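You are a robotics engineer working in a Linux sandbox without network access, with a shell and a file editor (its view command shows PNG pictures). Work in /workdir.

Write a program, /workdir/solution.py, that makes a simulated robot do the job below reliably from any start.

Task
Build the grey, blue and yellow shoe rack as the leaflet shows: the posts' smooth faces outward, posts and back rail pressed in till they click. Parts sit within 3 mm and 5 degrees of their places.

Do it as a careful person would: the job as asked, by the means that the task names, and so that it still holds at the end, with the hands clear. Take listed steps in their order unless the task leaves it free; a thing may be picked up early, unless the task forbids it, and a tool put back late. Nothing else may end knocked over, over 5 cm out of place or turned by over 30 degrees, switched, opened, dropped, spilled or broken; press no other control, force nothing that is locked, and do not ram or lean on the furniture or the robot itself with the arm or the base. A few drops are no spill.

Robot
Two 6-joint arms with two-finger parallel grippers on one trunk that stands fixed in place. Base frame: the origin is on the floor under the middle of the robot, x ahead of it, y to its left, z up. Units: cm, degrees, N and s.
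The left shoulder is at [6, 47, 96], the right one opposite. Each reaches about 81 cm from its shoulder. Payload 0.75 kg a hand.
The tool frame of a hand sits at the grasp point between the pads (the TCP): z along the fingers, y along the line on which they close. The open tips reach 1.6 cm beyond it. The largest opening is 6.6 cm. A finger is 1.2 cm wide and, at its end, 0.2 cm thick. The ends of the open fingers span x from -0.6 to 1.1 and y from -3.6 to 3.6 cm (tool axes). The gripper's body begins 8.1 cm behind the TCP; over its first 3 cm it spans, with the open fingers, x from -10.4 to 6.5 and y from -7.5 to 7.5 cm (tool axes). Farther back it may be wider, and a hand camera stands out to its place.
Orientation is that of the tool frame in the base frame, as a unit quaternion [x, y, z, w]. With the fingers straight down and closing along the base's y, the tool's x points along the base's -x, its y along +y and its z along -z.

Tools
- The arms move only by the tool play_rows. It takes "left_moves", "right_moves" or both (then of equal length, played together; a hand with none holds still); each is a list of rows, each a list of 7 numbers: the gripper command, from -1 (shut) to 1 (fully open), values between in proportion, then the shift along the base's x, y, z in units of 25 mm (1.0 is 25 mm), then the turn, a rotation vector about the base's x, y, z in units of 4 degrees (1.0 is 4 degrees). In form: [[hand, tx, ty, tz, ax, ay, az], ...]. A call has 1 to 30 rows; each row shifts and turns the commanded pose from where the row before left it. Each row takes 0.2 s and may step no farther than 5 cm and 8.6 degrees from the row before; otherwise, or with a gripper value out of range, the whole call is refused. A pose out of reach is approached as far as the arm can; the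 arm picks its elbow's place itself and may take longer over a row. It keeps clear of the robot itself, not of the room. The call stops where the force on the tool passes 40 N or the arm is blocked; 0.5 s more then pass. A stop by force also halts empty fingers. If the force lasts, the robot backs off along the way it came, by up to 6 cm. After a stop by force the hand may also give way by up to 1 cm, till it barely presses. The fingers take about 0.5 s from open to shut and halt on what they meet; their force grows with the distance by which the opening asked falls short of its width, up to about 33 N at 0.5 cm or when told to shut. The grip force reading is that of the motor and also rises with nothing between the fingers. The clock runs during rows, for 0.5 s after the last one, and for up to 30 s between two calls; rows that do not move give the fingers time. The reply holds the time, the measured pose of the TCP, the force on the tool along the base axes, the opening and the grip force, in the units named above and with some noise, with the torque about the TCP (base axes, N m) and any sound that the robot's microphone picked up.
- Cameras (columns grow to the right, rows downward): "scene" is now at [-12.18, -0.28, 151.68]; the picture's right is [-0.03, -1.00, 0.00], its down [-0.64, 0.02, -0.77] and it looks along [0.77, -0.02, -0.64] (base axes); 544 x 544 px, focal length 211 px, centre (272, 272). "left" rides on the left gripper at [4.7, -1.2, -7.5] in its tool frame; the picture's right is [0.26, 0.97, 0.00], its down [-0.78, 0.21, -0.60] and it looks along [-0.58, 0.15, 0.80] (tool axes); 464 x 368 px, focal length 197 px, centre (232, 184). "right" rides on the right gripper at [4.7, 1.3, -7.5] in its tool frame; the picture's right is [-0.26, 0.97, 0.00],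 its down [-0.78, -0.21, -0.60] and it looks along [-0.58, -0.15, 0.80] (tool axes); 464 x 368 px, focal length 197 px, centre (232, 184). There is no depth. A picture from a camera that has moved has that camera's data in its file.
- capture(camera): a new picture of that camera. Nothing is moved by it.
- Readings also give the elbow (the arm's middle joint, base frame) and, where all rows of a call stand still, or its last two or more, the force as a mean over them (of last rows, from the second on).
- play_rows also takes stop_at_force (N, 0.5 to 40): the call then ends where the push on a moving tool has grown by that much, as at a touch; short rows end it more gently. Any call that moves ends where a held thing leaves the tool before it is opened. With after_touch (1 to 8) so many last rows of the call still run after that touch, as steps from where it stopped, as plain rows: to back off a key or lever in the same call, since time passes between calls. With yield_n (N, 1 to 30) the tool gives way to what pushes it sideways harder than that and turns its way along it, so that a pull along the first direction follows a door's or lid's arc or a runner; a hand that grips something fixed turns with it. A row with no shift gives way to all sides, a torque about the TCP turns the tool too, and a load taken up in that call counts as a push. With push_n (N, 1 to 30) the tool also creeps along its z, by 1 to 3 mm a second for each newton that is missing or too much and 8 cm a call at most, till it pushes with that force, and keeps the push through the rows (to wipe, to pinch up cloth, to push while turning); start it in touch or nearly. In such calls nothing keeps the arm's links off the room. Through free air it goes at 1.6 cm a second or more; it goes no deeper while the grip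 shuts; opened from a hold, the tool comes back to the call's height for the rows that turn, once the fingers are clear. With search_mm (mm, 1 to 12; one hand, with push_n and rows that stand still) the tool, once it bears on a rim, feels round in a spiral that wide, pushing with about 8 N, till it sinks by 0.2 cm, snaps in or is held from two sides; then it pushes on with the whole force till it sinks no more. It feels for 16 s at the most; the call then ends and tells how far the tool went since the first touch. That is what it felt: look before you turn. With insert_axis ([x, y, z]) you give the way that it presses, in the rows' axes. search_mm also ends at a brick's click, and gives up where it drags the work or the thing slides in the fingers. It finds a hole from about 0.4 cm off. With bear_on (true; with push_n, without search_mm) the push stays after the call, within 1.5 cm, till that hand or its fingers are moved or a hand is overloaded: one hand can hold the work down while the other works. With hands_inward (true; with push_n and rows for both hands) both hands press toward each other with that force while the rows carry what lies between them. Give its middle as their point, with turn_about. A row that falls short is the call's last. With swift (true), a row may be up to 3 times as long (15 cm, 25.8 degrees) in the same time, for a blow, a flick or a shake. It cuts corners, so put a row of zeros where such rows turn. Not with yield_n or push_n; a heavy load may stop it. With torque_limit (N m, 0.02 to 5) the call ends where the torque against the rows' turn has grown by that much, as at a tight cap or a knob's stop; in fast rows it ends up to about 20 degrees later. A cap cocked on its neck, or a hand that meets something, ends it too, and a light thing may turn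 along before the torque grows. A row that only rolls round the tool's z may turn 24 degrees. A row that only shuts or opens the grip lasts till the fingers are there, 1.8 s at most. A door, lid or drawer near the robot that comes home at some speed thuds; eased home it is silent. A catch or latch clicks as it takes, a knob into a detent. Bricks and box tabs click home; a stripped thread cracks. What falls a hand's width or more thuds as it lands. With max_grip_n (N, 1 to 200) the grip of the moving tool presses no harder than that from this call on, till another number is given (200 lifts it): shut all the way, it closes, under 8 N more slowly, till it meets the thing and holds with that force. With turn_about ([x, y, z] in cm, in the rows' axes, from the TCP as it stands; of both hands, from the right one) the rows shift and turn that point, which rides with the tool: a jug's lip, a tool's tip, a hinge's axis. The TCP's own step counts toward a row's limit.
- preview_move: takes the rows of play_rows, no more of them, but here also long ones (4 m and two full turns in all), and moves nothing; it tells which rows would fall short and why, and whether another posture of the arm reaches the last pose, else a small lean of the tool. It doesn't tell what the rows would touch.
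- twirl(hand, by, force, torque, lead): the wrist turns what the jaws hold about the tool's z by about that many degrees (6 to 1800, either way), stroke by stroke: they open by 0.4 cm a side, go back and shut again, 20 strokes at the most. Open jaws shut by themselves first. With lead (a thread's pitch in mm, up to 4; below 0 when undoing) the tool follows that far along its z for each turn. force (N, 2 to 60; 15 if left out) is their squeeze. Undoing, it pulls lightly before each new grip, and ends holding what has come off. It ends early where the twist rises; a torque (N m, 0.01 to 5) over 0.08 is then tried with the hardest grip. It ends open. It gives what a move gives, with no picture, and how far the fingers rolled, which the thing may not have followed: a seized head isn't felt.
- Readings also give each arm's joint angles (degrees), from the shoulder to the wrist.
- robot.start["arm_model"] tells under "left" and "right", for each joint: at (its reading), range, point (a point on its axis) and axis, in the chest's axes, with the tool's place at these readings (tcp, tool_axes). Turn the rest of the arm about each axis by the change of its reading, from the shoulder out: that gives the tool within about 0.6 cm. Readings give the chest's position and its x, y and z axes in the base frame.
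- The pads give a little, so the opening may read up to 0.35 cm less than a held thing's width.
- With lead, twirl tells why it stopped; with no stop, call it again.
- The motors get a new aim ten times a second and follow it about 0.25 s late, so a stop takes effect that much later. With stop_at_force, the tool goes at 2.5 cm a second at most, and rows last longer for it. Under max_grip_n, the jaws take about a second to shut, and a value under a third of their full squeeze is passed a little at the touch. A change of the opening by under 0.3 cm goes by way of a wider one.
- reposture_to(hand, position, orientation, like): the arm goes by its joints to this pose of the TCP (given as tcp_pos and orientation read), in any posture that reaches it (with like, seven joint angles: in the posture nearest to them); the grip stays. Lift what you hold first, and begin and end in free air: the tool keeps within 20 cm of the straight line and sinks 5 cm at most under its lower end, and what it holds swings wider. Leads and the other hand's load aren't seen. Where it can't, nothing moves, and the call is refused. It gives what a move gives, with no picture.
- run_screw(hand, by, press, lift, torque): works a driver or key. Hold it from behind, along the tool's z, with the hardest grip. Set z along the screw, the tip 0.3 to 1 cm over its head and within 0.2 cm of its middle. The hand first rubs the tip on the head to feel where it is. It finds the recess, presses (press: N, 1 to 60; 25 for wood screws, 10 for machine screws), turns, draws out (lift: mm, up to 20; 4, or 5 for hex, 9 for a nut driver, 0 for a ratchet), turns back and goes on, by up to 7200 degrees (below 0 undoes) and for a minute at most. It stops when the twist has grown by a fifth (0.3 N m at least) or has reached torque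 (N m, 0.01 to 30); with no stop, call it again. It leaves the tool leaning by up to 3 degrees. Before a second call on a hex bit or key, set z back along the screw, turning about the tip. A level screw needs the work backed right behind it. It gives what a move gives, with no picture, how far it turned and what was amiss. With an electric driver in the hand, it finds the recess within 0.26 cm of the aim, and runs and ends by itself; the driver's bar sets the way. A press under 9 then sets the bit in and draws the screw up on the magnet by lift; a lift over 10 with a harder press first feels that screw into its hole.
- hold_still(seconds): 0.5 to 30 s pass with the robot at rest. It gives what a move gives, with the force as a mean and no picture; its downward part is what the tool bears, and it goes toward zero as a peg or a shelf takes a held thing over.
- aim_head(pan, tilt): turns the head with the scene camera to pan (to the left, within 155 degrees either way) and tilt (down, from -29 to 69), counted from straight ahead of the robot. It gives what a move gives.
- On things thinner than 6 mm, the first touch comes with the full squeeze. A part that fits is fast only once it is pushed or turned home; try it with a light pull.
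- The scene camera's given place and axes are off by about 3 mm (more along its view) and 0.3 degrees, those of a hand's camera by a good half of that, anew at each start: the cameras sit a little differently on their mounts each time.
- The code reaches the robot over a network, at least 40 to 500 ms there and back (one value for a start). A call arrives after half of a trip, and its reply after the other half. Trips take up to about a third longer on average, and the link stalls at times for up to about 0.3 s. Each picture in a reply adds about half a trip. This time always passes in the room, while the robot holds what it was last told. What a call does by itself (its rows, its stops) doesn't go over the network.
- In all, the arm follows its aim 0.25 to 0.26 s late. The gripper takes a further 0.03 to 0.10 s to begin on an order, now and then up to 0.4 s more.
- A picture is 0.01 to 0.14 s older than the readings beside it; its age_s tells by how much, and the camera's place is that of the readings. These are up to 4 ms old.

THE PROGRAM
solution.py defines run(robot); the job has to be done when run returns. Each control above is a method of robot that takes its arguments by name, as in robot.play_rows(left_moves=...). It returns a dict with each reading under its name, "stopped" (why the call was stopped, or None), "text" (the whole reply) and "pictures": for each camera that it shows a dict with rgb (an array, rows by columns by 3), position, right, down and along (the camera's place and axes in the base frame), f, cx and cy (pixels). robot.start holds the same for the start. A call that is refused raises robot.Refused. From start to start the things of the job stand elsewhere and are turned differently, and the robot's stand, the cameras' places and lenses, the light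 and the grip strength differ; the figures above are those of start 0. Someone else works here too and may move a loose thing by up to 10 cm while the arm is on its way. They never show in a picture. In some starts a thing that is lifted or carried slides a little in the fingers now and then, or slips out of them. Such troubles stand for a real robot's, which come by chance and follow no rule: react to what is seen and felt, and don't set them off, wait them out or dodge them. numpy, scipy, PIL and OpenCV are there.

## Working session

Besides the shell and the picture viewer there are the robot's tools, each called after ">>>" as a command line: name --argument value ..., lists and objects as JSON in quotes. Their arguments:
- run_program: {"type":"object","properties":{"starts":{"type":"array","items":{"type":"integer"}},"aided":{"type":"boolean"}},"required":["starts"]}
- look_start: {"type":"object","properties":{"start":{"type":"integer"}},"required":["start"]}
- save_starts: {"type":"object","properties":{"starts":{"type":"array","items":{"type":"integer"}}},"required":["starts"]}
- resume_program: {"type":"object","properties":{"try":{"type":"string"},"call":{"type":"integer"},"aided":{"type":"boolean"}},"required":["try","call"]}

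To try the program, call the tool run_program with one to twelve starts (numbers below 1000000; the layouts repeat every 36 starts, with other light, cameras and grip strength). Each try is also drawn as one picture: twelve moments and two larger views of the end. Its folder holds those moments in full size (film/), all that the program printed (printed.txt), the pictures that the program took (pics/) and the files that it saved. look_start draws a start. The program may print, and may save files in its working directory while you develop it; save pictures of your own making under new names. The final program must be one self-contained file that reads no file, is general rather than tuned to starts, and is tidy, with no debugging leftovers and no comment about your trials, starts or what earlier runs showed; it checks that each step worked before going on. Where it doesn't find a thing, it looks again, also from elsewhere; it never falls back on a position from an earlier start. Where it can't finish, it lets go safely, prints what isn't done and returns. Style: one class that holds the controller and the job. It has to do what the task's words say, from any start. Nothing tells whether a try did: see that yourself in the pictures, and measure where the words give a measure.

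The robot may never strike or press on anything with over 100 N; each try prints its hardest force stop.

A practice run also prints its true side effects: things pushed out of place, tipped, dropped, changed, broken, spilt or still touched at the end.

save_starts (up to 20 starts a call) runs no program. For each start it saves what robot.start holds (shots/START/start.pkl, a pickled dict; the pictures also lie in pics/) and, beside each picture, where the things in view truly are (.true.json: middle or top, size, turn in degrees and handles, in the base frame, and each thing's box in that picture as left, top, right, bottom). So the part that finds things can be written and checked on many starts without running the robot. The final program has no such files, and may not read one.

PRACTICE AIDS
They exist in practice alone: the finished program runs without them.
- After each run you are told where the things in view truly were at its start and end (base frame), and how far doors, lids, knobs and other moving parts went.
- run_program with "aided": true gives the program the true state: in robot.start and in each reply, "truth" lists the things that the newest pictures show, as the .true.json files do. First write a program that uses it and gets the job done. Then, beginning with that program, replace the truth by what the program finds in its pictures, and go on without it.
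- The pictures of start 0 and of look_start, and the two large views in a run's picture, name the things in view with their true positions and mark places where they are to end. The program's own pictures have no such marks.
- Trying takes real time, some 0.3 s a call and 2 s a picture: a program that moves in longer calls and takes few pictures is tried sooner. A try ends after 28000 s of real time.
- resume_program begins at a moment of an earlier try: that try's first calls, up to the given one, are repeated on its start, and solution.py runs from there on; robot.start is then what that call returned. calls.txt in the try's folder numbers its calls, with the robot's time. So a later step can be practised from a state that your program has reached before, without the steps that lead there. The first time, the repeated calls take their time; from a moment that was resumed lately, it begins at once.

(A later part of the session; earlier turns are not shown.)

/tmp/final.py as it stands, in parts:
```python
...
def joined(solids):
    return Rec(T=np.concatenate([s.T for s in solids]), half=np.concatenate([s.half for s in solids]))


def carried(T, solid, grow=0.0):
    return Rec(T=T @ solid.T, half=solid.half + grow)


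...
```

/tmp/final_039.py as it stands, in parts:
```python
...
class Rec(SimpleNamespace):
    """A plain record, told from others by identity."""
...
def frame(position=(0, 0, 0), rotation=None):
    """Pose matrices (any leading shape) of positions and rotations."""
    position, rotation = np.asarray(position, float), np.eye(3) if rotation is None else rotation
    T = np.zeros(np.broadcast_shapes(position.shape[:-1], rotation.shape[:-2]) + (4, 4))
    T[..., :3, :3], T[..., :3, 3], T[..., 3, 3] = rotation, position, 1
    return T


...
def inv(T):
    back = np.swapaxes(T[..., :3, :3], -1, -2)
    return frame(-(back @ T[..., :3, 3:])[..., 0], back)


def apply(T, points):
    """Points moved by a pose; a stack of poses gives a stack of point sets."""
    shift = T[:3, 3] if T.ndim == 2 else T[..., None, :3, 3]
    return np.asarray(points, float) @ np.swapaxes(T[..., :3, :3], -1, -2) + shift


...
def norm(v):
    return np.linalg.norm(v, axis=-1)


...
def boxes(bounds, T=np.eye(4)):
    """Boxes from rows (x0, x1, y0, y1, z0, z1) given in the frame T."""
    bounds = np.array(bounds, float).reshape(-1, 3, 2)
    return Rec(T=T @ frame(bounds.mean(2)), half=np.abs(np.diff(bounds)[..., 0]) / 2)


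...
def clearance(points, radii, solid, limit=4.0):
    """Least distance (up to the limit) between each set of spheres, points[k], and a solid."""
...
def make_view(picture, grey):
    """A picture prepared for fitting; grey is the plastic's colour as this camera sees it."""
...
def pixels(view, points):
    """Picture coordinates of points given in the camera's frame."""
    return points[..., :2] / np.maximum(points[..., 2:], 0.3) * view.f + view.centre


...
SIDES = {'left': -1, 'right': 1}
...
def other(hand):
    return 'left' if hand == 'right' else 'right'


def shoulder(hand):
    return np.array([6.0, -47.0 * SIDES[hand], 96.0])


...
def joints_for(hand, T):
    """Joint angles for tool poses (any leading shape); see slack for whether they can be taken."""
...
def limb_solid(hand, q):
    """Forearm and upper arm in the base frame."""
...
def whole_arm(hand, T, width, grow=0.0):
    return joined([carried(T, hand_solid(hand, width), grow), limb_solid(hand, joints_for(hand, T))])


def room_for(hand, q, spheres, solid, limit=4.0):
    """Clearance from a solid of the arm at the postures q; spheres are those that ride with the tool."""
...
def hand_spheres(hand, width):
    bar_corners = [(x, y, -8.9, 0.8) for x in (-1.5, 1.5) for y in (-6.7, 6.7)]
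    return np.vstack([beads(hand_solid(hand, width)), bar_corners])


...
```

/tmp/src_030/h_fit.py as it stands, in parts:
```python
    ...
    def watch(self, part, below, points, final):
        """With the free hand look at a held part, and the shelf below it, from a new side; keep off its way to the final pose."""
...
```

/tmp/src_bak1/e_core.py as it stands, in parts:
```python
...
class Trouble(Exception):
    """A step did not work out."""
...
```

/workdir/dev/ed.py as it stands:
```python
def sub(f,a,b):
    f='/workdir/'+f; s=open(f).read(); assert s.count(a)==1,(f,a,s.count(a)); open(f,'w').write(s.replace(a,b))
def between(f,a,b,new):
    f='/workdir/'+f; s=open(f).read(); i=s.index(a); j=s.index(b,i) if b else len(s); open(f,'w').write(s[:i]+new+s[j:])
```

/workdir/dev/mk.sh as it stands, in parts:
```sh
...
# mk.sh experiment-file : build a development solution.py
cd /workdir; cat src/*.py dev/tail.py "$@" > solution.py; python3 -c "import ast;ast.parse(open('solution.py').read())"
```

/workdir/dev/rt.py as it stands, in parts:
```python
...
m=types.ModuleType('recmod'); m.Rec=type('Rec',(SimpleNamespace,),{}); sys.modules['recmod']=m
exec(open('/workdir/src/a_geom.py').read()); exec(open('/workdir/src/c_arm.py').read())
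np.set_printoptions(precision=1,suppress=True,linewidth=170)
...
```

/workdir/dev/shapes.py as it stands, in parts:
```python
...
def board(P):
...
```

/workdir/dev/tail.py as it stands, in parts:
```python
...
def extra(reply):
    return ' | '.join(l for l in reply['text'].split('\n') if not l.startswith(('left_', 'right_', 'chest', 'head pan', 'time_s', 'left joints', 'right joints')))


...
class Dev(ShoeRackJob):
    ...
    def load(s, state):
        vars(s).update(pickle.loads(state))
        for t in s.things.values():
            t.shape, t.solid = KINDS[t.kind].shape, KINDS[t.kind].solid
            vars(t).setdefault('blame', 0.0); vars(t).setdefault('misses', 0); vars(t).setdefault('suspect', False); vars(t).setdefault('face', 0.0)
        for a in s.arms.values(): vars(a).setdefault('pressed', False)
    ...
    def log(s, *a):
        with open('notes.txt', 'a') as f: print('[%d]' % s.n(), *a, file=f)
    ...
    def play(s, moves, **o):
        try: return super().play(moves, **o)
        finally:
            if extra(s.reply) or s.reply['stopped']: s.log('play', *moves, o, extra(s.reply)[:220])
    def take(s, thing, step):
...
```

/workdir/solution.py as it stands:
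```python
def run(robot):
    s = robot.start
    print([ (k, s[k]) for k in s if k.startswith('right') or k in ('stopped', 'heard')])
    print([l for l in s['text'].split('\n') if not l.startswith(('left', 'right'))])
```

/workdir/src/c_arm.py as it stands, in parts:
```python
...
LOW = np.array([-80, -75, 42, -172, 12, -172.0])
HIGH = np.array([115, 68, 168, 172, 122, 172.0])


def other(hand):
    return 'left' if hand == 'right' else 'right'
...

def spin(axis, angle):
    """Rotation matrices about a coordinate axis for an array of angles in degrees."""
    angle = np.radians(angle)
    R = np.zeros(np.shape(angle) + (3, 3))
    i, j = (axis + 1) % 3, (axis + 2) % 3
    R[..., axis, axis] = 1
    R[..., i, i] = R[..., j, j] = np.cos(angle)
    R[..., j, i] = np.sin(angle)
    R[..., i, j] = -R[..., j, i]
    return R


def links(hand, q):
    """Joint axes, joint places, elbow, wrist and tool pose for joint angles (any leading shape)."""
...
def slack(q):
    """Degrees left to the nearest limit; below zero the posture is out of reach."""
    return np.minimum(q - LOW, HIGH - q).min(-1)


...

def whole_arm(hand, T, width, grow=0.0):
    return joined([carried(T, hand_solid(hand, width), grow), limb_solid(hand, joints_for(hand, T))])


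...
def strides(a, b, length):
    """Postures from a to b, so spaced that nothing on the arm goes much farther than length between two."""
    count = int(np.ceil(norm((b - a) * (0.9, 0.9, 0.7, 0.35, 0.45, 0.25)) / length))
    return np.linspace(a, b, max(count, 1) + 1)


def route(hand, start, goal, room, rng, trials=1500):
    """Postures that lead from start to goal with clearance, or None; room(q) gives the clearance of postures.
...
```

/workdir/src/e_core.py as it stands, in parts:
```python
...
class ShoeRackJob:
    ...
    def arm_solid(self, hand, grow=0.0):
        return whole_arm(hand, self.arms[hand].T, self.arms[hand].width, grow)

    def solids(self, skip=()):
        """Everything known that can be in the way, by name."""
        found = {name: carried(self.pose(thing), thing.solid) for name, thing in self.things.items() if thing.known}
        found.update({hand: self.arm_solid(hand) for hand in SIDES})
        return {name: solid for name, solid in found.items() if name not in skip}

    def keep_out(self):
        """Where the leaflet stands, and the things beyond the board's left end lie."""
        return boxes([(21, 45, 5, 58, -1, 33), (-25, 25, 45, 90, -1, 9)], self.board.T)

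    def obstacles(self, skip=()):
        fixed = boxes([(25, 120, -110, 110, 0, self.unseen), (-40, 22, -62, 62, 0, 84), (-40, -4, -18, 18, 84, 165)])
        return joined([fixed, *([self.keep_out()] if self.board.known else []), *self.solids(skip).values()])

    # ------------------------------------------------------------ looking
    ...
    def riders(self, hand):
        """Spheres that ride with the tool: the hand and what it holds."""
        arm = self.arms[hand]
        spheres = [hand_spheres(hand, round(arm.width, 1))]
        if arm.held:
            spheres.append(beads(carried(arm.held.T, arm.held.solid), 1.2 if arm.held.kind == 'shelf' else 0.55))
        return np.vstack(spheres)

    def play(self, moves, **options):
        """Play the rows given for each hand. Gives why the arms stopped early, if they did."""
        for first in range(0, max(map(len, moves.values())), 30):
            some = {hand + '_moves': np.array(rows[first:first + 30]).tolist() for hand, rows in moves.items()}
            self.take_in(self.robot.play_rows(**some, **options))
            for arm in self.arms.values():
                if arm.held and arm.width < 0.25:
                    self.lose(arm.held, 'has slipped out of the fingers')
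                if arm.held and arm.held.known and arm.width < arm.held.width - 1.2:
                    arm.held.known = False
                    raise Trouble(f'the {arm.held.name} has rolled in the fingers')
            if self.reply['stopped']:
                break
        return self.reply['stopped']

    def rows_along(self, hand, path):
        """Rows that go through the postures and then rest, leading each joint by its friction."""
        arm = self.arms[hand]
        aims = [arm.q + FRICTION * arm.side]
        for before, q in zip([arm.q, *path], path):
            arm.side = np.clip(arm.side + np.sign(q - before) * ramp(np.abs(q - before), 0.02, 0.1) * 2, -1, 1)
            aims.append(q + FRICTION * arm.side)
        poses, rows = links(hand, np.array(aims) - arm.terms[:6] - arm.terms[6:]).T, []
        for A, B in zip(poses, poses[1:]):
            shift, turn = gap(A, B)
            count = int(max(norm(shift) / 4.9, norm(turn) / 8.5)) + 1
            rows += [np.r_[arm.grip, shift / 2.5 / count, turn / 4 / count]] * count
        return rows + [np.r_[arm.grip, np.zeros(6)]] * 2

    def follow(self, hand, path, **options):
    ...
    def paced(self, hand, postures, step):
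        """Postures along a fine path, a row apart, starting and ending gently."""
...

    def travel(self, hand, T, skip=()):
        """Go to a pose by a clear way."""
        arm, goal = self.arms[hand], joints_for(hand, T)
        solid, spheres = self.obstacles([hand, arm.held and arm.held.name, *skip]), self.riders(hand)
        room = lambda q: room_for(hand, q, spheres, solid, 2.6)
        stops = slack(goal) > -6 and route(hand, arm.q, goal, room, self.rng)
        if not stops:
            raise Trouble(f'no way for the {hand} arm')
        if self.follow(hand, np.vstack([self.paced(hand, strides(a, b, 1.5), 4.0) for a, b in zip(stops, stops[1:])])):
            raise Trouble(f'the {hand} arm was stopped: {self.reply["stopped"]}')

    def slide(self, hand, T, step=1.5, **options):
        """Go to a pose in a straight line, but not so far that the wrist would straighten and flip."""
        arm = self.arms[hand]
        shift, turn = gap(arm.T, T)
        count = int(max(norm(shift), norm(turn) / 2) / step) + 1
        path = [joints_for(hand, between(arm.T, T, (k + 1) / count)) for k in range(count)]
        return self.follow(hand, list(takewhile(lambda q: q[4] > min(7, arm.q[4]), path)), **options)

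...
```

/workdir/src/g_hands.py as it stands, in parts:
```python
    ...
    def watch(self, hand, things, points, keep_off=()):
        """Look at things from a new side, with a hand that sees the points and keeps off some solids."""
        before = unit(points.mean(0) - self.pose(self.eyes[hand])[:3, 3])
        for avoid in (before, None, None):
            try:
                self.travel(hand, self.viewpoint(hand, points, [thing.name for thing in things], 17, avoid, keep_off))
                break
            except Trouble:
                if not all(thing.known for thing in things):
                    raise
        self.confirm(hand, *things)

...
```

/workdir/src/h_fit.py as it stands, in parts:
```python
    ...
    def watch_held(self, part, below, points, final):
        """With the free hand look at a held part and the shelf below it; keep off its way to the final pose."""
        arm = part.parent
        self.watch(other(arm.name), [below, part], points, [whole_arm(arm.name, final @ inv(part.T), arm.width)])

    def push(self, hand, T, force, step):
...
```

```bash
cd /workdir && cp /tmp/final_039.py solution.py && cat > /tmp/scan2.py <<'EOF'
import sys,pickle,types,glob,numpy as np, re, collections
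from types import SimpleNamespace
m=types.ModuleType('recmod'); m.Rec=type('Rec',(SimpleNamespace,),{}); sys.modules['recmod']=m
keys=collections.Counter(); N=0
for f in sorted(glob.glob('/workdir/runs/03[0678]_*/log.pkl')):
    L=pickle.load(open(f,'rb')); t0=0
    for i,(name,k,r) in enumerate(L['calls']):
        for key in r: keys[key]+=1
        for key in r:
            if 'out of reach' in key:
                h=key.split()[0]; n=len(k.get(h+'_moves',[])); 
                print(f.split('/')[3],i+1,h[0],n,'dt%.1f'%(r['time_s']-t0),np.round(r[h+'_tcp_pos']).tolist(),np.round(r[h+'_joint angles']).astype(int).tolist(),re.sub(r'degrees|the arm |short by ','',r[key])[-95:])
        t0=r.get('time_s',t0)
print([(k,v) for k,v in keys.items() if v<20000])
EOF
python3 /tmp/scan2.py > /tmp/o; wc -l /tmp/o; head -50 /tmp/o | cut -c1-190; tail -1 /tmp/o
```

```text
179 /tmp/o
030_start1 48 l 30 dt5.1 [43.0, -2.0, 113.0] [48, 17, 0, 73, 26, 34, 175] row 18 (row 18: joint 6 at its end (1 is at the shoulder); 2.5 cm and 8.0 )
030_start11 2 r 6 dt1.2 [35.0, -5.0, 108.0] [56, 45, 0, 16, 0, 121, 55] row 3 (row 3: joint 5 at its end (1 is at the shoulder); 0.5 cm and 0.0 )
030_start12 1227 r 30 dt6.6 [48.0, -18.0, 132.0] [18, 1, 0, 74, 70, 51, 175] row 28 (row 28: joint 6 at its end (1 is at the shoulder); 0.8 cm and 3.0 )
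030_start14 2 r 6 dt1.7 [34.0, -6.0, 109.0] [55, 42, 0, 17, 0, 122, 55] row 4 (row 4: joint 5 at its end (1 is at the shoulder); 1.0 cm and 0.0 )
030_start19 338 r 24 dt5.5 [40.0, -15.0, 108.0] [47, 38, 0, 29, -10, 126, 85] row 21 (row 21: joint 5 at its end (1 is at the shoulder); 0.8 cm and 2.0 )
030_start4 517 l 13 dt1.7 [51.0, 22.0, 121.0] [10, 3, 0, 90, 84, 57, 175] row 4 (row 4: joint 6 at its end (1 is at the shoulder); 1.2 cm and 2.0 )
030_start5 146 l 6 dt1.4 [26.0, 19.0, 90.0] [44, -9, 0, 147, 88, 17, 175] row 4 (row 4: joint 6 at its end (1 is at the shoulder); 0.7 cm and 3.0 )
030_start5 222 r 3 dt1.1 [32.0, 8.0, 92.0] [62, 63, 0, 14, 10, 97, 152] row 1 (row 1: is stretched; 0.8 cm and 1.0 )
030_start5 237 r 6 dt1.7 [29.0, 7.0, 93.0] [67, 61, 0, 14, -1, 103, 156] row 4 (row 4: is stretched; 0.8 cm and 0.0 )
030_start5 869 r 12 dt1.8 [24.0, -16.0, 86.0] [44, 13, 0, 119, 35, 56, -175] row 5 (row 5: joint 6 at its end (1 is at the shoulder); 0.2 cm and 3.0 )
030_start5 870 r 8 dt1.0 [24.0, -16.0, 87.0] [46, 11, 0, 120, 34, 53, -175] row 2 (row 2: joint 6 at its end (1 is at the shoulder); 0.4 cm and 3.0 )
030_start5 871 r 7 dt0.9 [23.0, -16.0, 86.0] [47, 11, 0, 121, 34, 51, -175] row 1 (row 1: joint 6 at its end (1 is at the shoulder); 1.0 cm and 1.0 )
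030_start5 872 r 7 dt0.8 [23.0, -16.0, 86.0] [47, 11, 0, 121, 34, 50, -175] row 1 (row 1: joint 6 at its end (1 is at the shoulder); 0.6 cm and 2.0 )
030_start9 148 l 28 dt5.9 [28.0, 38.0, 128.0] [27, -12, 0, 58, -7, 126, 25] row 21 (row 21: joint 5 at its end (1 is at the shoulder); 0.8 cm and 1.0 )
036_start11 2 r 6 dt1.2 [35.0, -5.0, 108.0] [56, 45, 0, 16, 0, 121, 55] row 3 (row 3: joint 5 at its end (1 is at the shoulder); 0.5 cm and 0.0 )
036_start11 342 r 29 dt1.4 [34.0, 7.0, 92.0] [64, 38, 0, 106, -176, 57, -95] row 4 (row 4: joint 4 at its end (1 is at the shoulder); 0.1 cm and 0.0 )
036_start11 346 r 3 dt0.7 [34.0, 7.0, 93.0] [64, 37, 0, 106, -175, 55, -95] row 1 (row 1: joint 4 at its end (1 is at the shoulder); 1.1 cm and 1.0 )
036_start11 352 r 3 dt1.4 [34.0, 7.0, 93.0] [63, 37, 0, 106, -176, 54, -95] row 1 (row 1: joint 4 at its end (1 is at the shoulder); 1.4 cm and 3.0 )
036_start11 353 r 3 dt0.8 [34.0, 7.0, 93.0] [63, 37, 0, 106, -176, 54, -95] row 1 (row 1: joint 4 at its end (1 is at the shoulder); 1.1 cm and 2.0 )
036_start11 354 r 10 dt1.2 [34.0, 7.0, 93.0] [63, 37, 0, 106, -175, 54, -95] row 3 (row 3: joint 4 at its end (1 is at the shoulder); 0.4 cm and 1.0 )
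036_start11 355 r 29 dt0.8 [34.0, 7.0, 93.0] [63, 37, 0, 106, -175, 55, -95] row 1 (row 1: joint 4 at its end (1 is at the shoulder); 1.2 cm and 2.0 )
036_start11 358 r 3 dt0.8 [34.0, 7.0, 92.0] [63, 37, 0, 106, -175, 54, -95] row 1 (row 1: joint 4 at its end (1 is at the shoulder); 1.8 cm and 3.0 )
036_start11 359 r 3 dt0.8 [34.0, 7.0, 92.0] [63, 37, 0, 106, -175, 54, -95] row 1 (row 1: joint 4 at its end (1 is at the shoulder); 0.8 cm and 3.0 )
036_start11 362 r 3 dt1.2 [34.0, 7.0, 93.0] [63, 37, 0, 106, -175, 54, -95] row 1 (row 1: joint 4 at its end (1 is at the shoulder); 0.4 cm and 2.0 )
036_start11 363 r 3 dt0.8 [34.0, 7.0, 93.0] [63, 37, 0, 106, -175, 54, -95] row 1 (row 1: joint 4 at its end (1 is at the shoulder); 0.5 cm and 2.0 )
036_start11 364 r 8 dt1.3 [34.0, 7.0, 92.0] [63, 38, 0, 106, -175, 56, -95] row 4 (row 4: joint 4 at its end (1 is at the shoulder); 0.3 cm and 1.0 )
036_start11 365 r 29 dt0.8 [34.0, 7.0, 92.0] [63, 38, 0, 106, -175, 56, -95] row 1 (row 1: joint 4 at its end (1 is at the shoulder); 0.6 cm and 1.0 )
036_start11 369 r 3 dt0.8 [34.0, 7.0, 93.0] [63, 37, 0, 106, -175, 55, -95] row 1 (row 1: joint 4 at its end (1 is at the shoulder); 1.3 cm and 2.0 )
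036_start11 373 r 3 dt1.1 [35.0, 7.0, 93.0] [63, 37, 0, 106, -175, 55, -95] row 1 (row 1: joint 4 at its end (1 is at the shoulder); 0.4 cm and 2.0 )
036_start11 374 r 3 dt0.8 [35.0, 7.0, 93.0] [63, 37, 0, 106, -175, 55, -95] row 1 (row 1: joint 4 at its end (1 is at the shoulder); 0.6 cm and 2.0 )
036_start11 375 r 9 dt1.3 [34.0, 7.0, 93.0] [63, 38, 0, 106, -175, 56, -95] row 4 (row 4: joint 4 at its end (1 is at the shoulder); 0.4 cm and 1.0 )
036_start11 376 r 29 dt0.8 [35.0, 7.0, 92.0] [63, 38, 0, 106, -175, 56, -95] row 1 (row 1: joint 4 at its end (1 is at the shoulder); 0.9 cm and 1.0 )
036_start11 382 r 3 dt0.8 [35.0, 7.0, 92.0] [63, 38, 0, 106, -175, 55, -95] row 1 (row 1: joint 4 at its end (1 is at the shoulder); 0.9 cm and 2.0 )
036_start11 383 r 3 dt0.8 [35.0, 7.0, 92.0] [63, 38, 0, 106, -175, 55, -95] row 1 (row 1: joint 4 at its end (1 is at the shoulder); 0.6 cm and 2.0 )
036_start11 387 r 3 dt1.2 [35.0, 7.0, 93.0] [63, 37, 0, 106, -175, 55, -95] row 1 (row 1: joint 4 at its end (1 is at the shoulder); 0.3 cm and 2.0 )
036_start11 388 r 3 dt0.8 [35.0, 7.0, 93.0] [63, 37, 0, 106, -175, 55, -94] row 1 (row 1: joint 4 at its end (1 is at the shoulder); 0.6 cm and 2.0 )
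036_start11 389 r 10 dt1.8 [34.0, 7.0, 92.0] [63, 38, 0, 106, -175, 56, -94] row 6 (row 6: joint 4 at its end (1 is at the shoulder); 0.3 cm and 1.0 )
036_start11 390 r 29 dt0.7 [34.0, 7.0, 92.0] [63, 39, 0, 106, -176, 56, -94] row 1 (row 1: joint 4 at its end (1 is at the shoulder); 0.5 cm and 1.0 )
036_start11 394 r 3 dt0.8 [35.0, 7.0, 93.0] [64, 38, 0, 106, -175, 55, -95] row 1 (row 1: joint 4 at its end (1 is at the shoulder); 0.6 cm and 2.0 )
036_start11 399 r 3 dt1.1 [34.0, 7.0, 93.0] [64, 38, 0, 106, -175, 55, -95] row 1 (row 1: joint 4 at its end (1 is at the shoulder); 1.0 cm and 1.0 )
036_start11 401 r 7 dt0.8 [34.0, 7.0, 92.0] [64, 38, 0, 106, -175, 56, -95] row 1 (row 1: joint 4 at its end (1 is at the shoulder); 0.4 cm and 1.0 )
036_start11 402 r 29 dt0.8 [34.0, 7.0, 92.0] [64, 39, 0, 105, -175, 56, -95] row 1 (row 1: joint 4 at its end (1 is at the shoulder); 0.2 cm and 0.0 )
036_start19 460 l 7 dt1.3 [53.0, 6.0, 101.0] [53, 42, 0, 46, -43, 72, 59] row 3 (row 3: would meet the robot's body; 0.0 cm and 0.0 )
036_start19 461 l 8 dt1.2 [53.0, 6.0, 101.0] [53, 42, 0, 46, -43, 72, 59] row 2 (row 2: would meet the robot's body; 0.1 cm and 0.0 )
036_start32 31 r 30 dt6.0 [66.0, -47.0, 116.0] [-16, 37, 0, 37, 60, 79, 175] row 21 (row 21: joint 6 at its end (1 is at the shoulder); 0.8 cm and 2.0 )
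036_start32 218 r 8 dt1.0 [54.0, -10.0, 90.0] [50, 36, 0, 84, -68, 41, 84] row 1 (row 1: would meet the robot's body; 0.2 cm and 0.0 )
036_start32 219 r 8 dt1.2 [54.0, -10.0, 90.0] [50, 36, 0, 84, -68, 41, 84] row 1 (row 1: would meet the robot's body; 0.1 cm and 0.0 )
036_start32 220 r 7 dt1.1 [54.0, -10.0, 90.0] [50, 36, 0, 84, -69, 41, 84] row 1 (row 1: would meet the robot's body; 0.0 cm and 0.0 )
036_start32 221 r 8 dt1.0 [54.0, -10.0, 90.0] [50, 36, 0, 84, -69, 41, 84] row 1 (row 1: would meet the robot's body; 0.1 cm and 0.0 )
036_start32 222 r 8 dt1.1 [54.0, -10.0, 90.0] [50, 36, 0, 84, -69, 41, 84] row 1 (row 1: would meet the robot's body; 0.1 cm and 0.0 )
[("left joints allow a turn about the tool's z of", 11916), ("right joints allow a turn about the tool's z of", 13050), ('taken', 5868), ('stopped in row 4 (right hand)', 9), ('stopped in row 1 (right hand)', 6), ('heard', 416), ('left hand out of reach, approached as far as the arm can', 25), ('right hand out of reach, approached as far as the arm can', 153), ('stopped in row 3 (right hand)', 13), ('stopped in row 6 (left hand)', 4), ('stopped in row 4 (left hand)', 7), ('stopped in row 3 (left hand)', 6), ('stopped in row 2 (left hand)', 10), ('stopped in row 5 (right hand)', 7), ('stopped in row 11 (right hand)', 3), ('stopped in row 23 (right hand)', 1), ('stopped in row 9 (left hand)', 1), ('stopped in row 2 (right hand)', 4), ('stopped in row 10 (right hand)', 1), ('stops so far', 420), ('stopped in row 9 (right hand)', 1), ('stopped in row 5 (left hand)', 1), ('stopped in row 6 (right hand)', 2), ('stopped in row 7 (right hand)', 1), ('stopped in row 8 (right hand)', 1)]
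```

```bash
cd /workdir && sed -n 51,178p /tmp/o | awk '{k=$1" "$NF; print}' | sed 's/(1 is at the shoulder)//; s/row [0-9]* (//' | awk '{key=$1 $3 $(NF-7) $(NF-6); if (key!=last || $2>lastn+6) print; last=key; lastn=$2}' | cut -c1-150
```

```text
036_start32 230 r 8 dt1.3 [54.0, -10.0, 90.0] [50, 36, 0, 84, -68, 42, 84] row 2: would meet the robot's body; 0.1 cm and 0.0 )
036_start32 242 r 8 dt1.3 [53.0, -10.0, 90.0] [50, 36, 0, 84, -68, 41, 84] row 2: would meet the robot's body; 0.0 cm and 0.0 )
036_start9 404 r 5 dt1.8 [33.0, -14.0, 102.0] [52, -12, 0, 131, -70, 3, 69] row 1: can't take that pose from this posture; 0.8 cm and 2.0 )
036_start9 431 r 16 dt1.9 [43.0, -12.0, 110.0] [32, 8, 0, 84, -144, -58, 175] row 5: joint 6 at its end ; 3.5 cm and 5.0 )
036_start9 473 r 30 dt3.7 [35.0, -9.0, 103.0] [51, 11, 0, 84, -176, -67, 113] row 14: joint 4 at its end ; 0.7 cm and 8.0 )
036_start9 492 r 19 dt2.3 [35.0, -21.0, 109.0] [40, -1, 0, 86, -176, -83, 138] row 7: joint 4 at its end ; 2.5 cm and 9.0 )
036_start9 535 r 30 dt1.3 [35.0, -28.0, 111.0] [31, -6, 0, 88, -176, -92, 145] row 2: joint 4 at its end ; 0.5 cm and 4.0 )
036_start9 570 r 13 dt1.8 [31.0, -33.0, 113.0] [26, -14, 0, 91, -175, -99, 165] row 5: joint 4 at its end ; 0.8 cm and 5.0 )
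036_start9 708 r 23 dt3.7 [32.0, -33.0, 111.0] [20, -8, 0, 90, -167, -105, 151] row 14: joint 5 at its end ; 0.9 cm and 4.0 )
037_start13 180 l 7 dt1.7 [44.0, 2.0, 90.0] [60, 46, 0, 55, -34, 73, -115] row 5: would meet the robot's body; 0.1 cm and 0.0 )
037_start13 194 l 8 dt1.7 [44.0, 3.0, 89.0] [59, 46, 0, 57, -33, 71, -114] row 5: would meet the robot's body; 0.0 cm and 0.0 )
037_start17 2 r 7 dt1.2 [34.0, -1.0, 102.0] [59, 52, 0, 14, 0, 116, 58] row 3: is stretched; 1.7 cm and 0.0 )
037_start17 336 l 19 dt1.4 [15.0, 22.0, 134.0] [112, -19, 0, 76, -71, 107, -175] row 4: joint 6 at its end ; 1.2 cm and 3.0 )
037_start22 600 r 30 dt5.1 [44.0, -28.0, 118.0] [37, 27, 0, 31, -28, 126, 126] row 16: joint 5 at its end ; 0.7 cm and 2.0 )
037_start23 27 r 15 dt4.8 [15.0, -37.0, 92.0] [90, -25, 0, 150, -26, 81, 128] row 11: would meet the robot's body; 0.8 cm and 2.0 )
037_start7 569 r 7 dt1.9 [33.0, -5.0, 117.0] [51, 36, 0, 15, 19, 116, 154] row 5: is stretched; 1.0 cm and 0.0 )
038_start24 285 r 13 dt2.5 [35.0, -12.0, 108.0] [51, 37, 0, 33, 0, 126, -71] row 9: joint 5 at its end ; 0.2 cm and 4.0 )
038_start27 363 l 7 dt1.4 [50.0, 7.0, 102.0] [55, 33, 0, 62, -47, 66, 64] row 4: would meet the robot's body; 0.1 cm and 0.0 )
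038_start27 379 l 8 dt1.8 [50.0, 7.0, 102.0] [56, 32, 0, 64, -47, 65, 65] row 6: would meet the robot's body; 0.0 cm and 0.0 )
038_start30 345 r 30 dt7.0 [36.0, -9.0, 109.0] [65, -3, 0, 112, -75, 35, -176] row 30: joint 6 at its end ; 1.2 cm and 6.0 )
038_start31 509 r 30 dt5.6 [33.0, -20.0, 138.0] [17, 13, 0, 25, 67, 108, 175] row 20: joint 6 at its end ; 1.7 cm and 2.0 )
038_start34 2 r 7 dt1.5 [35.0, -5.0, 108.0] [56, 45, 0, 16, 0, 121, 55] row 4: joint 5 at its end ; 0.4 cm and 0.0 )
038_start35 272 l 30 dt7.8 [22.0, -2.0, 100.0] [91, 44, 0, 54, -57, 104, -11] row 26: would meet the other arm; 1.3 cm and 7.0 )
038_start35 274 l 23 dt2.2 [17.0, -4.0, 98.0] [87, 58, 0, 17, -28, 121, 8] row 6: is stretched; 0.7 cm and 6.0 )
038_start35 280 r 8 dt1.5 [42.0, -10.0, 97.0] [64, 48, 0, 51, -56, 106, -85] row 3: would meet the robot's body; 0.0 cm and 0.0 )
038_start35 283 r 6 dt1.2 [41.0, -11.0, 96.0] [65, 40, 0, 66, -55, 97, -67] row 1: would meet the other arm; 0.8 cm and 0.0 )
038_start36 4 r 14 dt1.0 [35.0, -7.0, 111.0] [54, 44, 0, 12, 0, 126, 54] row 1: joint 5 at its end ; 1.0 cm and 0.0 )
038_start50 207 l 11 dt1.2 [34.0, 7.0, 107.0] [48, -5, 0, 114, 65, 22, 175] row 1: joint 6 at its end ; 0.6 cm and 4.0 )
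038_start53 2 r 7 dt1.2 [35.0, -2.0, 104.0] [57, 48, 0, 17, 0, 116, 57] row 3: is stretched; 0.6 cm and 0.0 )
038_start59 27 r 18 dt5.4 [19.0, -50.0, 91.0] [-60, -42, 0, 160, 32, 70, -108] row 16: would meet the robot's body; 0.4 cm and 2.0 )
```

```bash
cd /workdir && cat > /tmp/scan3.py <<'EOF'
import sys,pickle,types,glob,numpy as np, re, collections
exec(open('/tmp/final_039.py').read())
m=types.ModuleType('recmod'); m.Rec=Rec; sys.modules['recmod']=m
np.set_printoptions(precision=1,suppress=True,linewidth=170)
def pose(r,h): return frame(r[h+'_tcp_pos'],Rotation.from_quat(r[h+'_orientation']).as_matrix())
def info(h,T,w,To=None,wo=0):
    q=joints_for(h,T); sp=hand_spheres(h,round(w,1)); P=apply(T,sp[:,:3]); sh=shoulder(h)
    plat=clearance(P[None],sp[:,3],boxes([(-40,22,-62,62,0,84)]),30)[0]
    low=P[:,2]-sp[:,3]<100
    ped=(norm(P[low,:2]-sh[:2])-sp[low,3]).min() if low.any() else 99
    L=limb_solid(h,q); up=clearance(P[None],sp[:,3],Rec(T=L.T[1:],half=L.half[1:]),30)[0]
    k=sp[:,2]>-15; fo=clearance(P[k][None],sp[k,3],Rec(T=L.T[:1],half=L.half[:1]),30)[0]
    oth=room_for(h,q[None],sp,whole_arm(other(h),To,wo),30)[0] if To is not None else 99
    return 'plat %.1f ped %.1f upper %.1f fore %.1f other %.1f'%(plat,ped,up,fo,oth)
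print('1010',info('right',frame((17.17,-40.33,89.52),Rotation.from_quat([0.736,-0.625,0.0,0.262]).as_matrix()),3.4))
D=[];lo=np.full(6,999.);hi=-lo; mins=[]
for f in sorted(glob.glob('/workdir/runs/03[678]_*/log.pkl')):
    L=pickle.load(open(f,'rb')); last=None
    for i,(name,k,r) in enumerate(L['calls']):
        if name!='play_rows': continue
        for h in SIDES:
            if h+'_moves' in k and i%7==0 and r[h+'_joint angles'][5]>10:
                q=joints_for(h,pose(r,h)); a=np.delete(r[h+'_joint angles'],2); D.append(q-a)
        for key in r:
            if 'out of reach' in key and 'meet' in r[key]:
                h=key.split()[0]
                if last!=(h,i//25): print(f.split('/')[3],i+1,h[0],'push' if 'push_n' in k else '    ',r[key].split('meet the ')[1][:9],info(h,pose(r,h),r[h+'_width'],pose(r,other(h)),r[other(h)+'_width']))
                last=(h,i//25)
D=np.array(D); print(np.median(D,0),np.percentile(np.abs(D-np.median(D,0)),95,0))
s=pickle.load(open(glob.glob('/workdir/shots/*/start.pkl')[0],'rb'))
print([j['range'] for j in s['arm_model']['right']['joints']] if 'joints' in s['arm_model']['right'] else s['arm_model']['right'])
EOF
python3 /tmp/scan3.py
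```

```text
1010 plat 3.2 ped 10.2 upper 6.7 fore -0.2 other 99.0
036_start19 460 l push robot's b plat 27.3 ped 62.1 upper 22.9 fore -1.8 other 1.2
036_start32 218 r push robot's b plat 20.8 ped 45.5 upper 22.6 fore -0.5 other 2.7
036_start32 230 r push robot's b plat 20.7 ped 45.6 upper 22.6 fore -0.5 other 2.5
037_start13 180 l push robot's b plat 11.5 ped 49.3 upper 22.6 fore -1.2 other 0.9
037_start23 27 r      robot's b plat 5.9 ped 6.6 upper 1.9 fore -0.7 other 30.0
038_start27 363 l push robot's b plat 24.9 ped 60.0 upper 22.4 fore -2.0 other 1.2
038_start27 379 l push robot's b plat 24.8 ped 99.0 upper 22.4 fore -2.0 other 1.0
038_start35 272 l      other arm plat 11.7 ped 46.9 upper 16.7 fore -1.6 other 1.2
038_start35 280 r push robot's b plat 11.6 ped 48.5 upper 15.6 fore -1.7 other -0.5
038_start59 27 r      robot's b plat 4.7 ped 4.0 upper -0.7 fore -1.3 other 30.0
[ 0.   0.  -0.  -0.  -0.   0.1] [0.1 0.1 0.2 0.2 0.2 0.2]
{'at': [50.08, 6.59, 0.0, 81.38, 0.06, 93.16, 49.74], 'range': [[-175.0, 175.0], [-104.0, 70.0], [0.0, 0.0], [2.0, 178.0], [-175.0, 175.0], [-105.0, 126.0], [-175.0, 175.0]], 'point': [[6.0, -47.0, -4.8], [6.0, -47.0, 0.0], [6.0, -47.0, 0.0], [12.0, -39.82, 29.12], [24.83, -24.49, 29.83], [31.24, -16.83, 30.19], [31.1, -16.98, 19.71]], 'axis': [[0.0, 0.0, 1.0], [-0.7669, 0.6417, 0.0], [0.0, 0.0, 0.0], [-0.7669, 0.6417, 0.0], [0.6413, 0.7665, 0.0355], [-0.767, 0.6417, 0.001], [-0.0133, -0.0144, -0.9998]], 'slides': [False, False, False, False, False, False, False], 'tcp': [30.99, -17.12, 10.21], 'tool_axes': [[-0.9999, -0.0051, 0.0126], [-0.0053, 0.9999, -0.0144], [-0.0125, -0.0144, -0.9998]]}
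```

```bash
cd /workdir && cat > /tmp/ov2.py <<'EOF'
import json, cv2, numpy as np, sys
exec(open('/tmp/final_039.py').read())
def pic(run,n):
    p=json.load(open(f'/workdir/runs/{run}/pics/{n}.json')); p['rgb']=cv2.imread(f'/workdir/runs/{run}/pics/{n}.png')[:,:,::-1].copy(); return p
p=pic('039_start1010','356_scene'); v=make_view(p,np.array([165,165,165],np.float32)); im=(255*(p['rgb'][:,:,::-1]/255.)**.6).astype(np.uint8); im=cv2.resize(im,None,fx=3,fy=3,interpolation=cv2.INTER_CUBIC)
a=np.linspace(0,2*np.pi,60)
for r,z,col in ((6,91,(0,0,255)),(12,85,(0,255,0)),(6,85,(255,0,0))):
    P=np.c_[6+r*np.cos(a),-47+r*np.sin(a),z+0*a]; uv=(pixels(v,apply(inv(v.T),P))+.5)*3
    for u in uv: cv2.circle(im,tuple(np.round(u).astype(int).tolist()),1,col,-1)
P=np.c_[np.full(40,22),np.linspace(-62,0,40),np.full(40,84)]
for u in (pixels(v,apply(inv(v.T),P))+.5)*3: cv2.circle(im,tuple(np.round(u).astype(int).tolist()),1,(0,255,255),-1)
cv2.imwrite('/tmp/m.png',im[880:1500,900:])
EOF
python3 /tmp/ov2.py
```

```text
(no output)
```

View /tmp/m.png

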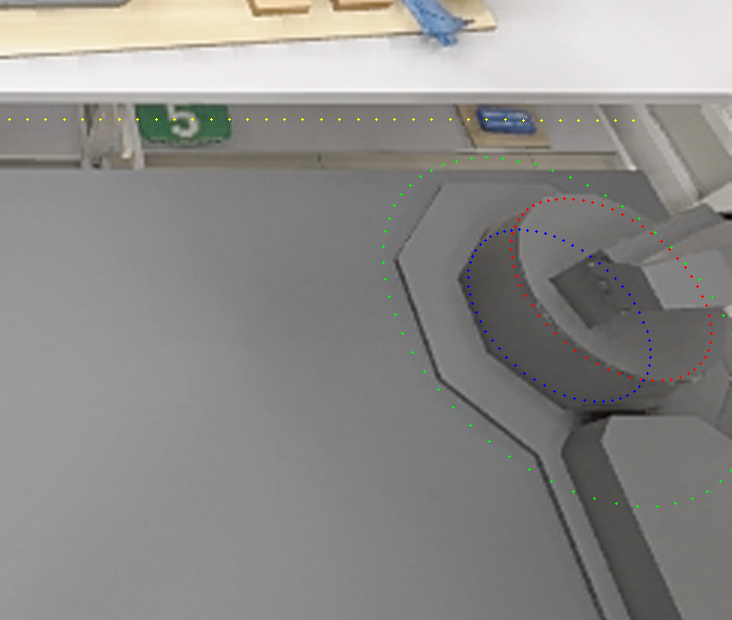

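```bash
cd /workdir && cat > /tmp/t2.py <<'EOF'
exec(open('/workdir/dev/ed.py').read())
C='src/c_arm.py'; E='src/e_core.py'
sub(C,"""HIGH = np.array([115, 68, 168, 172, 122, 172.0])
""","""HIGH = np.array([115, 68, 168, 172, 122, 172.0])
# Joint readings that a row may ask for without falling short.
STOPS = np.array([[-173, -102, 16, -173, -103, -173], [173, 69, 176, 173, 124.5, 173]])
""")
sub(C,"""def whole_arm(""","""def robot_body():
    \"\"\"The platform, the mast, and the arms' mounts.\"\"\"
    mounts = [boxes([(-11, 11, -11, 11, -12, -9.5), (-7, 7, -7, 7, -12, 7)], frame(shoulder(hand))) for hand in SIDES]
    return joined([boxes([(-40, 22, -62, 62, 0, 84), (-40, -4, -18, 18, 84, 165)]), *mounts])


def whole_arm(""")
sub(E,"""        fixed = boxes([(25, 120, -110, 110, 0, self.unseen), (-40, 22, -62, 62, 0, 84), (-40, -4, -18, 18, 84, 165)])
        return joined([fixed, *([self.keep_out()] if self.board.known else []), *self.solids(skip).values()])
""","""        fixed = [boxes((25, 120, -110, 110, 0, self.unseen)), BODY, *([self.keep_out()] if self.board.known else [])]
        return joined([*fixed, *self.solids(skip).values()])
""")
sub(C,'''def robot_body():
    """The platform, the mast, and the arms' mounts."""
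    mounts = [boxes([(-11, 11, -11, 11, -12, -9.5), (-7, 7, -7, 7, -12, 7)], frame(shoulder(hand))) for hand in SIDES]
    return joined([boxes([(-40, 22, -62, 62, 0, 84), (-40, -4, -18, 18, 84, 165)]), *mounts])


''','')
sub(C,"""def spin(axis, angle):""","""# The platform, the mast, and the arms' mounts.
BODY = joined([boxes([(-40, 22, -62, 62, 0, 84), (-40, -4, -18, 18, 84, 165)]),
               *[boxes([(-11, 11, -11, 11, -12, -9.5), (-7, 7, -7, 7, -12, 7)], frame(shoulder(hand))) for hand in SIDES]])


def spin(axis, angle):""".replace("               *[boxes([(-11, 11, -11, 11, -12, -9.5), (-7, 7, -7, 7, -12, 7)], frame(shoulder(hand))) for hand in SIDES]])",
"               *[boxes([(-11, 11, -11, 11, -12, -9.5), (-7, 7, -7, 7, -12, 7)], frame(shoulder(hand)))\n                 for hand in SIDES]])"))
sub(E,"""            if self.reply['stopped']:
                break
        return self.reply['stopped']
""","""            # A row that falls short ends the call as well, though it isn't reported as a stop.
            short = next((why for name, why in self.reply.items() if 'out of reach' in name), None)
            if self.reply['stopped'] or short:
                return self.reply['stopped'] or short
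        return None
""")
sub(E,"""        poses, rows = links(hand, np.array(aims) - arm.terms[:6] - arm.terms[6:]).T, []
""","""        aims = np.array(aims) - arm.terms[:6] - arm.terms[6:]
        poses, rows = links(hand, np.vstack([aims[:1], np.clip(aims[1:], *STOPS)])).T, []
""")
between(E,"    def travel(self, hand, T, skip=()):","    def slide(",'''    def travel(self, hand, T):
        """Go to a pose by a clear way. Where the robot balks at coming near itself, go on with a wider berth."""
        arm, goal, spheres = self.arms[hand], joints_for(hand, T), self.riders(hand)
        for berth in (0, 1.5, 3, 4.5):
            solid = joined([self.obstacles([hand, arm.held and arm.held.name]),
                            *[carried(np.eye(4), part, berth) for part in (BODY, self.arm_solid(other(hand))) if berth]])
            room = lambda q: room_for(hand, q, spheres, solid, 2.6)
            stops = slack(goal) > -6 and route(hand, arm.q, goal, room, self.rng)
            if not stops:
                raise Trouble(f'no way for the {hand} arm')
            why = self.follow(hand, np.vstack([self.paced(hand, strides(a, b, 1.5), 4.0)
                                               for a, b in zip(stops, stops[1:])]))
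            if self.reply['stopped']:
                break
            if not why or norm(gap(arm.T, T)[0]) < 1.5 and norm(gap(arm.T, T)[1]) < 6:
                return
        raise Trouble(f'the {hand} arm was stopped: {why}')

''')
sub('src/h_fit.py',"[whole_arm(arm.name, final @ inv(part.T), arm.width)])","keep_off)")
sub('src/h_fit.py',"""        arm = part.parent
        self.watch(other(arm.name), [below, part], points, keep_off)""","""        arm = part.parent
        keep_off = [whole_arm(arm.name, T, arm.width, 1.2) for T in (arm.T, final @ inv(part.T))]
        self.watch(other(arm.name), [below, part], points, keep_off)""")
sub('dev/tail.py',"            if extra(s.reply) or s.reply['stopped']: s.log('play', *moves, o, extra(s.reply)[:220])","            if extra(s.reply) or s.reply['stopped']: s.log('SHORT' if 'out of reach' in s.reply['text'] else 'play', *moves, len(list(moves.values())[0]), o, extra(s.reply).replace('out of reach, approached as far as the arm can', '')[:220])")
EOF
python3 /tmp/t2.py; grep -n "travel(" src/*.py | grep -v "def travel" | grep -c skip; awk 'length>120 && !/self\.log/ {print FILENAME": "FNR": "length}' src/*.py; grep -c "out of reach" runs/038_start35/notes.txt; cat > solution.py <<'EOF'
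def run(robot):
    s = robot.start
    print([ (k, s[k]) for k in s if k.startswith('right') or k in ('stopped', 'heard')])
    print([l for l in s['text'].split('\n') if not l.startswith(('left', 'right'))])
EOF
```

```text
0
src/e_core.py: 309: 121
3
```

>>> resume_program --try "039_start1014" --call 536

```text
start 1014: the program ran to its end; ended at 1211 s after 0 calls; force stops 1, the hardest at 40 N; side effects: none; picture: runs/043_start1014/film.png
truly, at the start (base frame, cm): grey rack shelf middle [45.9, 12.2, 75.7], turned -166.0 degrees; grey corner post middle [37.0, -11.2, 83.1], turned -86.0 degrees; grey corner post middle [37.7, -20.2, 83.1], turned -86.0 degrees; grey side post middle [35.2, 30.6, 83.1], turned -86.0 degrees; grey side post middle [34.6, 39.5, 83.1], turned -86.0 degrees; blue rack shelf middle [40.4, 50.1, 88.0], turned 4.0 degrees; blue corner post middle [48.0, -10.5, 83.1], turned -86.0 degrees; blue corner post middle [51.1, -16.6, 78.5], turned -42.0 degrees; blue side post middle [46.2, 31.3, 83.1], turned -86.0 degrees; blue side post middle [45.6, 40.3, 83.1], turned -86.0 degrees; yellow rack shelf middle [46.0, -30.7, 88.0], turned 4.0 degrees; yellow back rail middle [59.1, -15.8, 77.9], turned -86.0 degrees; rack parts board middle [47.2, 10.0, 76.9], turned -86.0 degrees; green football shirt middle [39.6, 64.7, 77.0], its own corners (two of the hem, then the upper outer ends) [[36.1, 65.8, 74.1], [37.1, 71.6, 74.2], [35.2, 67.9, 76.3], [43.1, 64.7, 74.1]], the middle of its top edge [43.0, 71.0, 74.2], 21% lying open
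truly, at the end (base frame, cm): grey rack shelf middle [44.8, 8.6, 75.7], turned 101.0 degrees; grey corner post middle [36.2, -3.6, 83.1], turned -170.0 degrees; grey corner post middle [32.2, 16.6, 83.1], turned 100.0 degrees; grey side post middle [52.4, -2.2, 83.1], turned -79.0 degrees; grey side post middle [47.7, 21.6, 83.1], turned 101.0 degrees; blue rack shelf middle [44.7, 8.7, 90.5], turned 101.0 degrees; blue corner post middle [36.2, -3.6, 97.9], turned -171.0 degrees; blue corner post middle [32.1, 16.7, 97.9], turned 101.0 degrees; blue side post middle [47.6, 21.6, 97.9], turned 101.0 degrees; blue side post middle [52.4, -2.2, 97.9], turned -79.0 degrees; yellow rack shelf middle [63.3, -13.6, 78.2], turned -71.0 degrees; yellow back rail middle [44.5, -64.5, 75.8], turned 134.0 degrees
[('stopped', 'stopped in row 20 (right hand): the held thing left the tool; the commanded pose is now the measured one'), ('right_tcp_pos', [50.09, -24.32, 118.99]), ('right_orientation', [0.097, 0.688, 0.694, -0.19]), ('right_ft_force', [-10.9, -0.6, -2.9]), ('right_wrist_torque', [0.1, -0.06, -0.05]), ('right_width', 0.0), ('right_gripper_force', 25.5), ('right_joint angles', [3.5, 22.3, 0.0, 73.8, 91.6, 94.0, 17.3]), ('right_elbow', [22.84, -46.06, 121.4]), ("right joints allow a turn about the tool's z of", [150.0, -190.0]), ('heard', 'thud')]
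['time_s: 1211.2', 'chest position: [-0.02, 0.02, 96.0]', 'chest axes: [[1.0, 0.0, 0.0], [0.0, 1.0, 0.0], [0.0, 0.0, 1.0]]', 'head pan, tilt: [-0.1, 50.1]', 'heard: thud', 'stops so far: 1, the hardest at 40 N', 'stopped in row 20 (right hand): the held thing left the tool; the commanded pose is now the measured one']
```

```bash
cd /workdir && cp /tmp/final_039.py solution.py && python3 - <<'EOF'
exec(open('/workdir/dev/ed.py').read())
sub('src/e_core.py',"""            solid = joined([self.obstacles([hand, arm.held and arm.held.name]),
                            *[carried(np.eye(4), part, berth) for part in (BODY, self.arm_solid(other(hand))) if berth]])
""","""            wider = [carried(np.eye(4), part, berth) for part in (BODY, self.arm_solid(other(hand))) if berth]
            solid = joined([self.obstacles([hand, arm.held and arm.held.name]), *wider])
""")
EOF
grep -h -B3 -A12 "blue shelf has slipped" runs/03[0678]_*/notes.txt | cut -c1-170; grep -l "slipped\|left the tool" runs/0[23]*/notes.txt; cat dev/off.py | head -40
```

```text
[248] take left blue shelf [  1.5 -11.4  -0.8] [0. 1. 0.] 1.7 at [43. 41. 99.] [-0.  0. -1.]
[252]   width 1.65
[253] play left {} stopped in row 9 (left hand): the held thing left the tool; the commanded pose is now the measured one
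[253] TROUBLE the blue shelf has slipped out of the fingers
[253] MARK recover
[260] MARK lay blue shelf
[263] look left blue shelf n205 s0.99 d[0.1, 0.2, -0.1, 0.2, 0.2, -0.6]
[263] take left blue shelf [  1.5 -11.4  -0.8] [0. 1. 0.] 1.7 at [43. 41. 99.] [-0.  0. -1.]
[267]   width 1.68
[269] look left blue shelf n160 s0.99 d[0.2, -0.1, -0.0, -0.6, -1.2, 0.3]
[275] look right blue shelf n197 s1.00 d[0.2, 0.0, -0.2, 0.6, 0.5, 0.1]
[275] take right blue shelf [-10.9   5.   -0.8] [ 0.9 -0.4  0. ] 1.7 at [33. -2. 99.] [0.7 0.7 0. ]
[283]   width 1.67
[291] look left grey shelf n56 s0.93 (149 0.60) (100 0.72) d[-0.0, 0.1, -0.1, 0.2, 0.0, 0.1] blue shelf n279 s0.87 d[-0.5, -0.1, 0.1, -0.3, 0.8, 5.9]
[295] look left grey shelf n5 s0.80 (86 0.75) (118 0.76) d[0.2, -0.0, 0.0, 0.0, -0.1, -0.1] blue shelf n342 s0.88 d[0.1, -0.2, 0.1, -0.1, 0.2, 0.1]
[300] look left grey shelf n8 s0.77 (35 0.55) (52 0.83) d[-0.4, 0.0, 0.0, 0.0, -0.0, -0.2] blue shelf n369 s0.90 d[0.2, -0.1, 0.1, 0.3, 0.5, -1.0]
runs/030_start5/notes.txt
runs/036_start12/notes.txt
runs/037_start23/notes.txt
runs/038_start31/notes.txt
import sys; exec(open('/workdir/dev/fake.py').read().split("if __name__")[0]); globals().update(G)
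import time, glob, json
Dev.resume=None; os.makedirs('/tmp/fake',exist_ok=True)
def load(run):
    D=pickle.load(open(f'/workdir/runs/{run}/views.pkl','rb'))
    j=Dev(Fake(0)); j.pics=False; j.load(D['state']); j.log=lambda *a: print('   ',*a); views=[]
    for d in D['views']:
        rgb=d['rgb']
        v=Rec(rgb=rgb,image=np.sqrt(rgb/np.float32(255)),free=d['free'].astype(np.float32),eye=j.eyes[d['eye']],**{k:d[k] for k in ('T','f','centre','size','screens','on_board','doubt')}); paint(v,v.eye.grey); views.append(v)
    return j,views,D['truth']
def sheet(ims,cols,f='/tmp/m.png'):
    h,w=max(i.shape[0] for i in ims),max(i.shape[1] for i in ims); ims=[np.pad(i,((0,h-i.shape[0]),(0,w-i.shape[1]),(0,0))) for i in ims]
    while len(ims)%cols: ims.append(np.zeros_like(ims[0]))
    cv2.imwrite(f,np.vstack([np.hstack(ims[i:i+cols]) for i in range(0,len(ims),cols)]))
if __name__=='__main__':
    t_=time.time(); exec(open(sys.argv[1]).read()); print('%.1f s'%(time.time()-t_))
```

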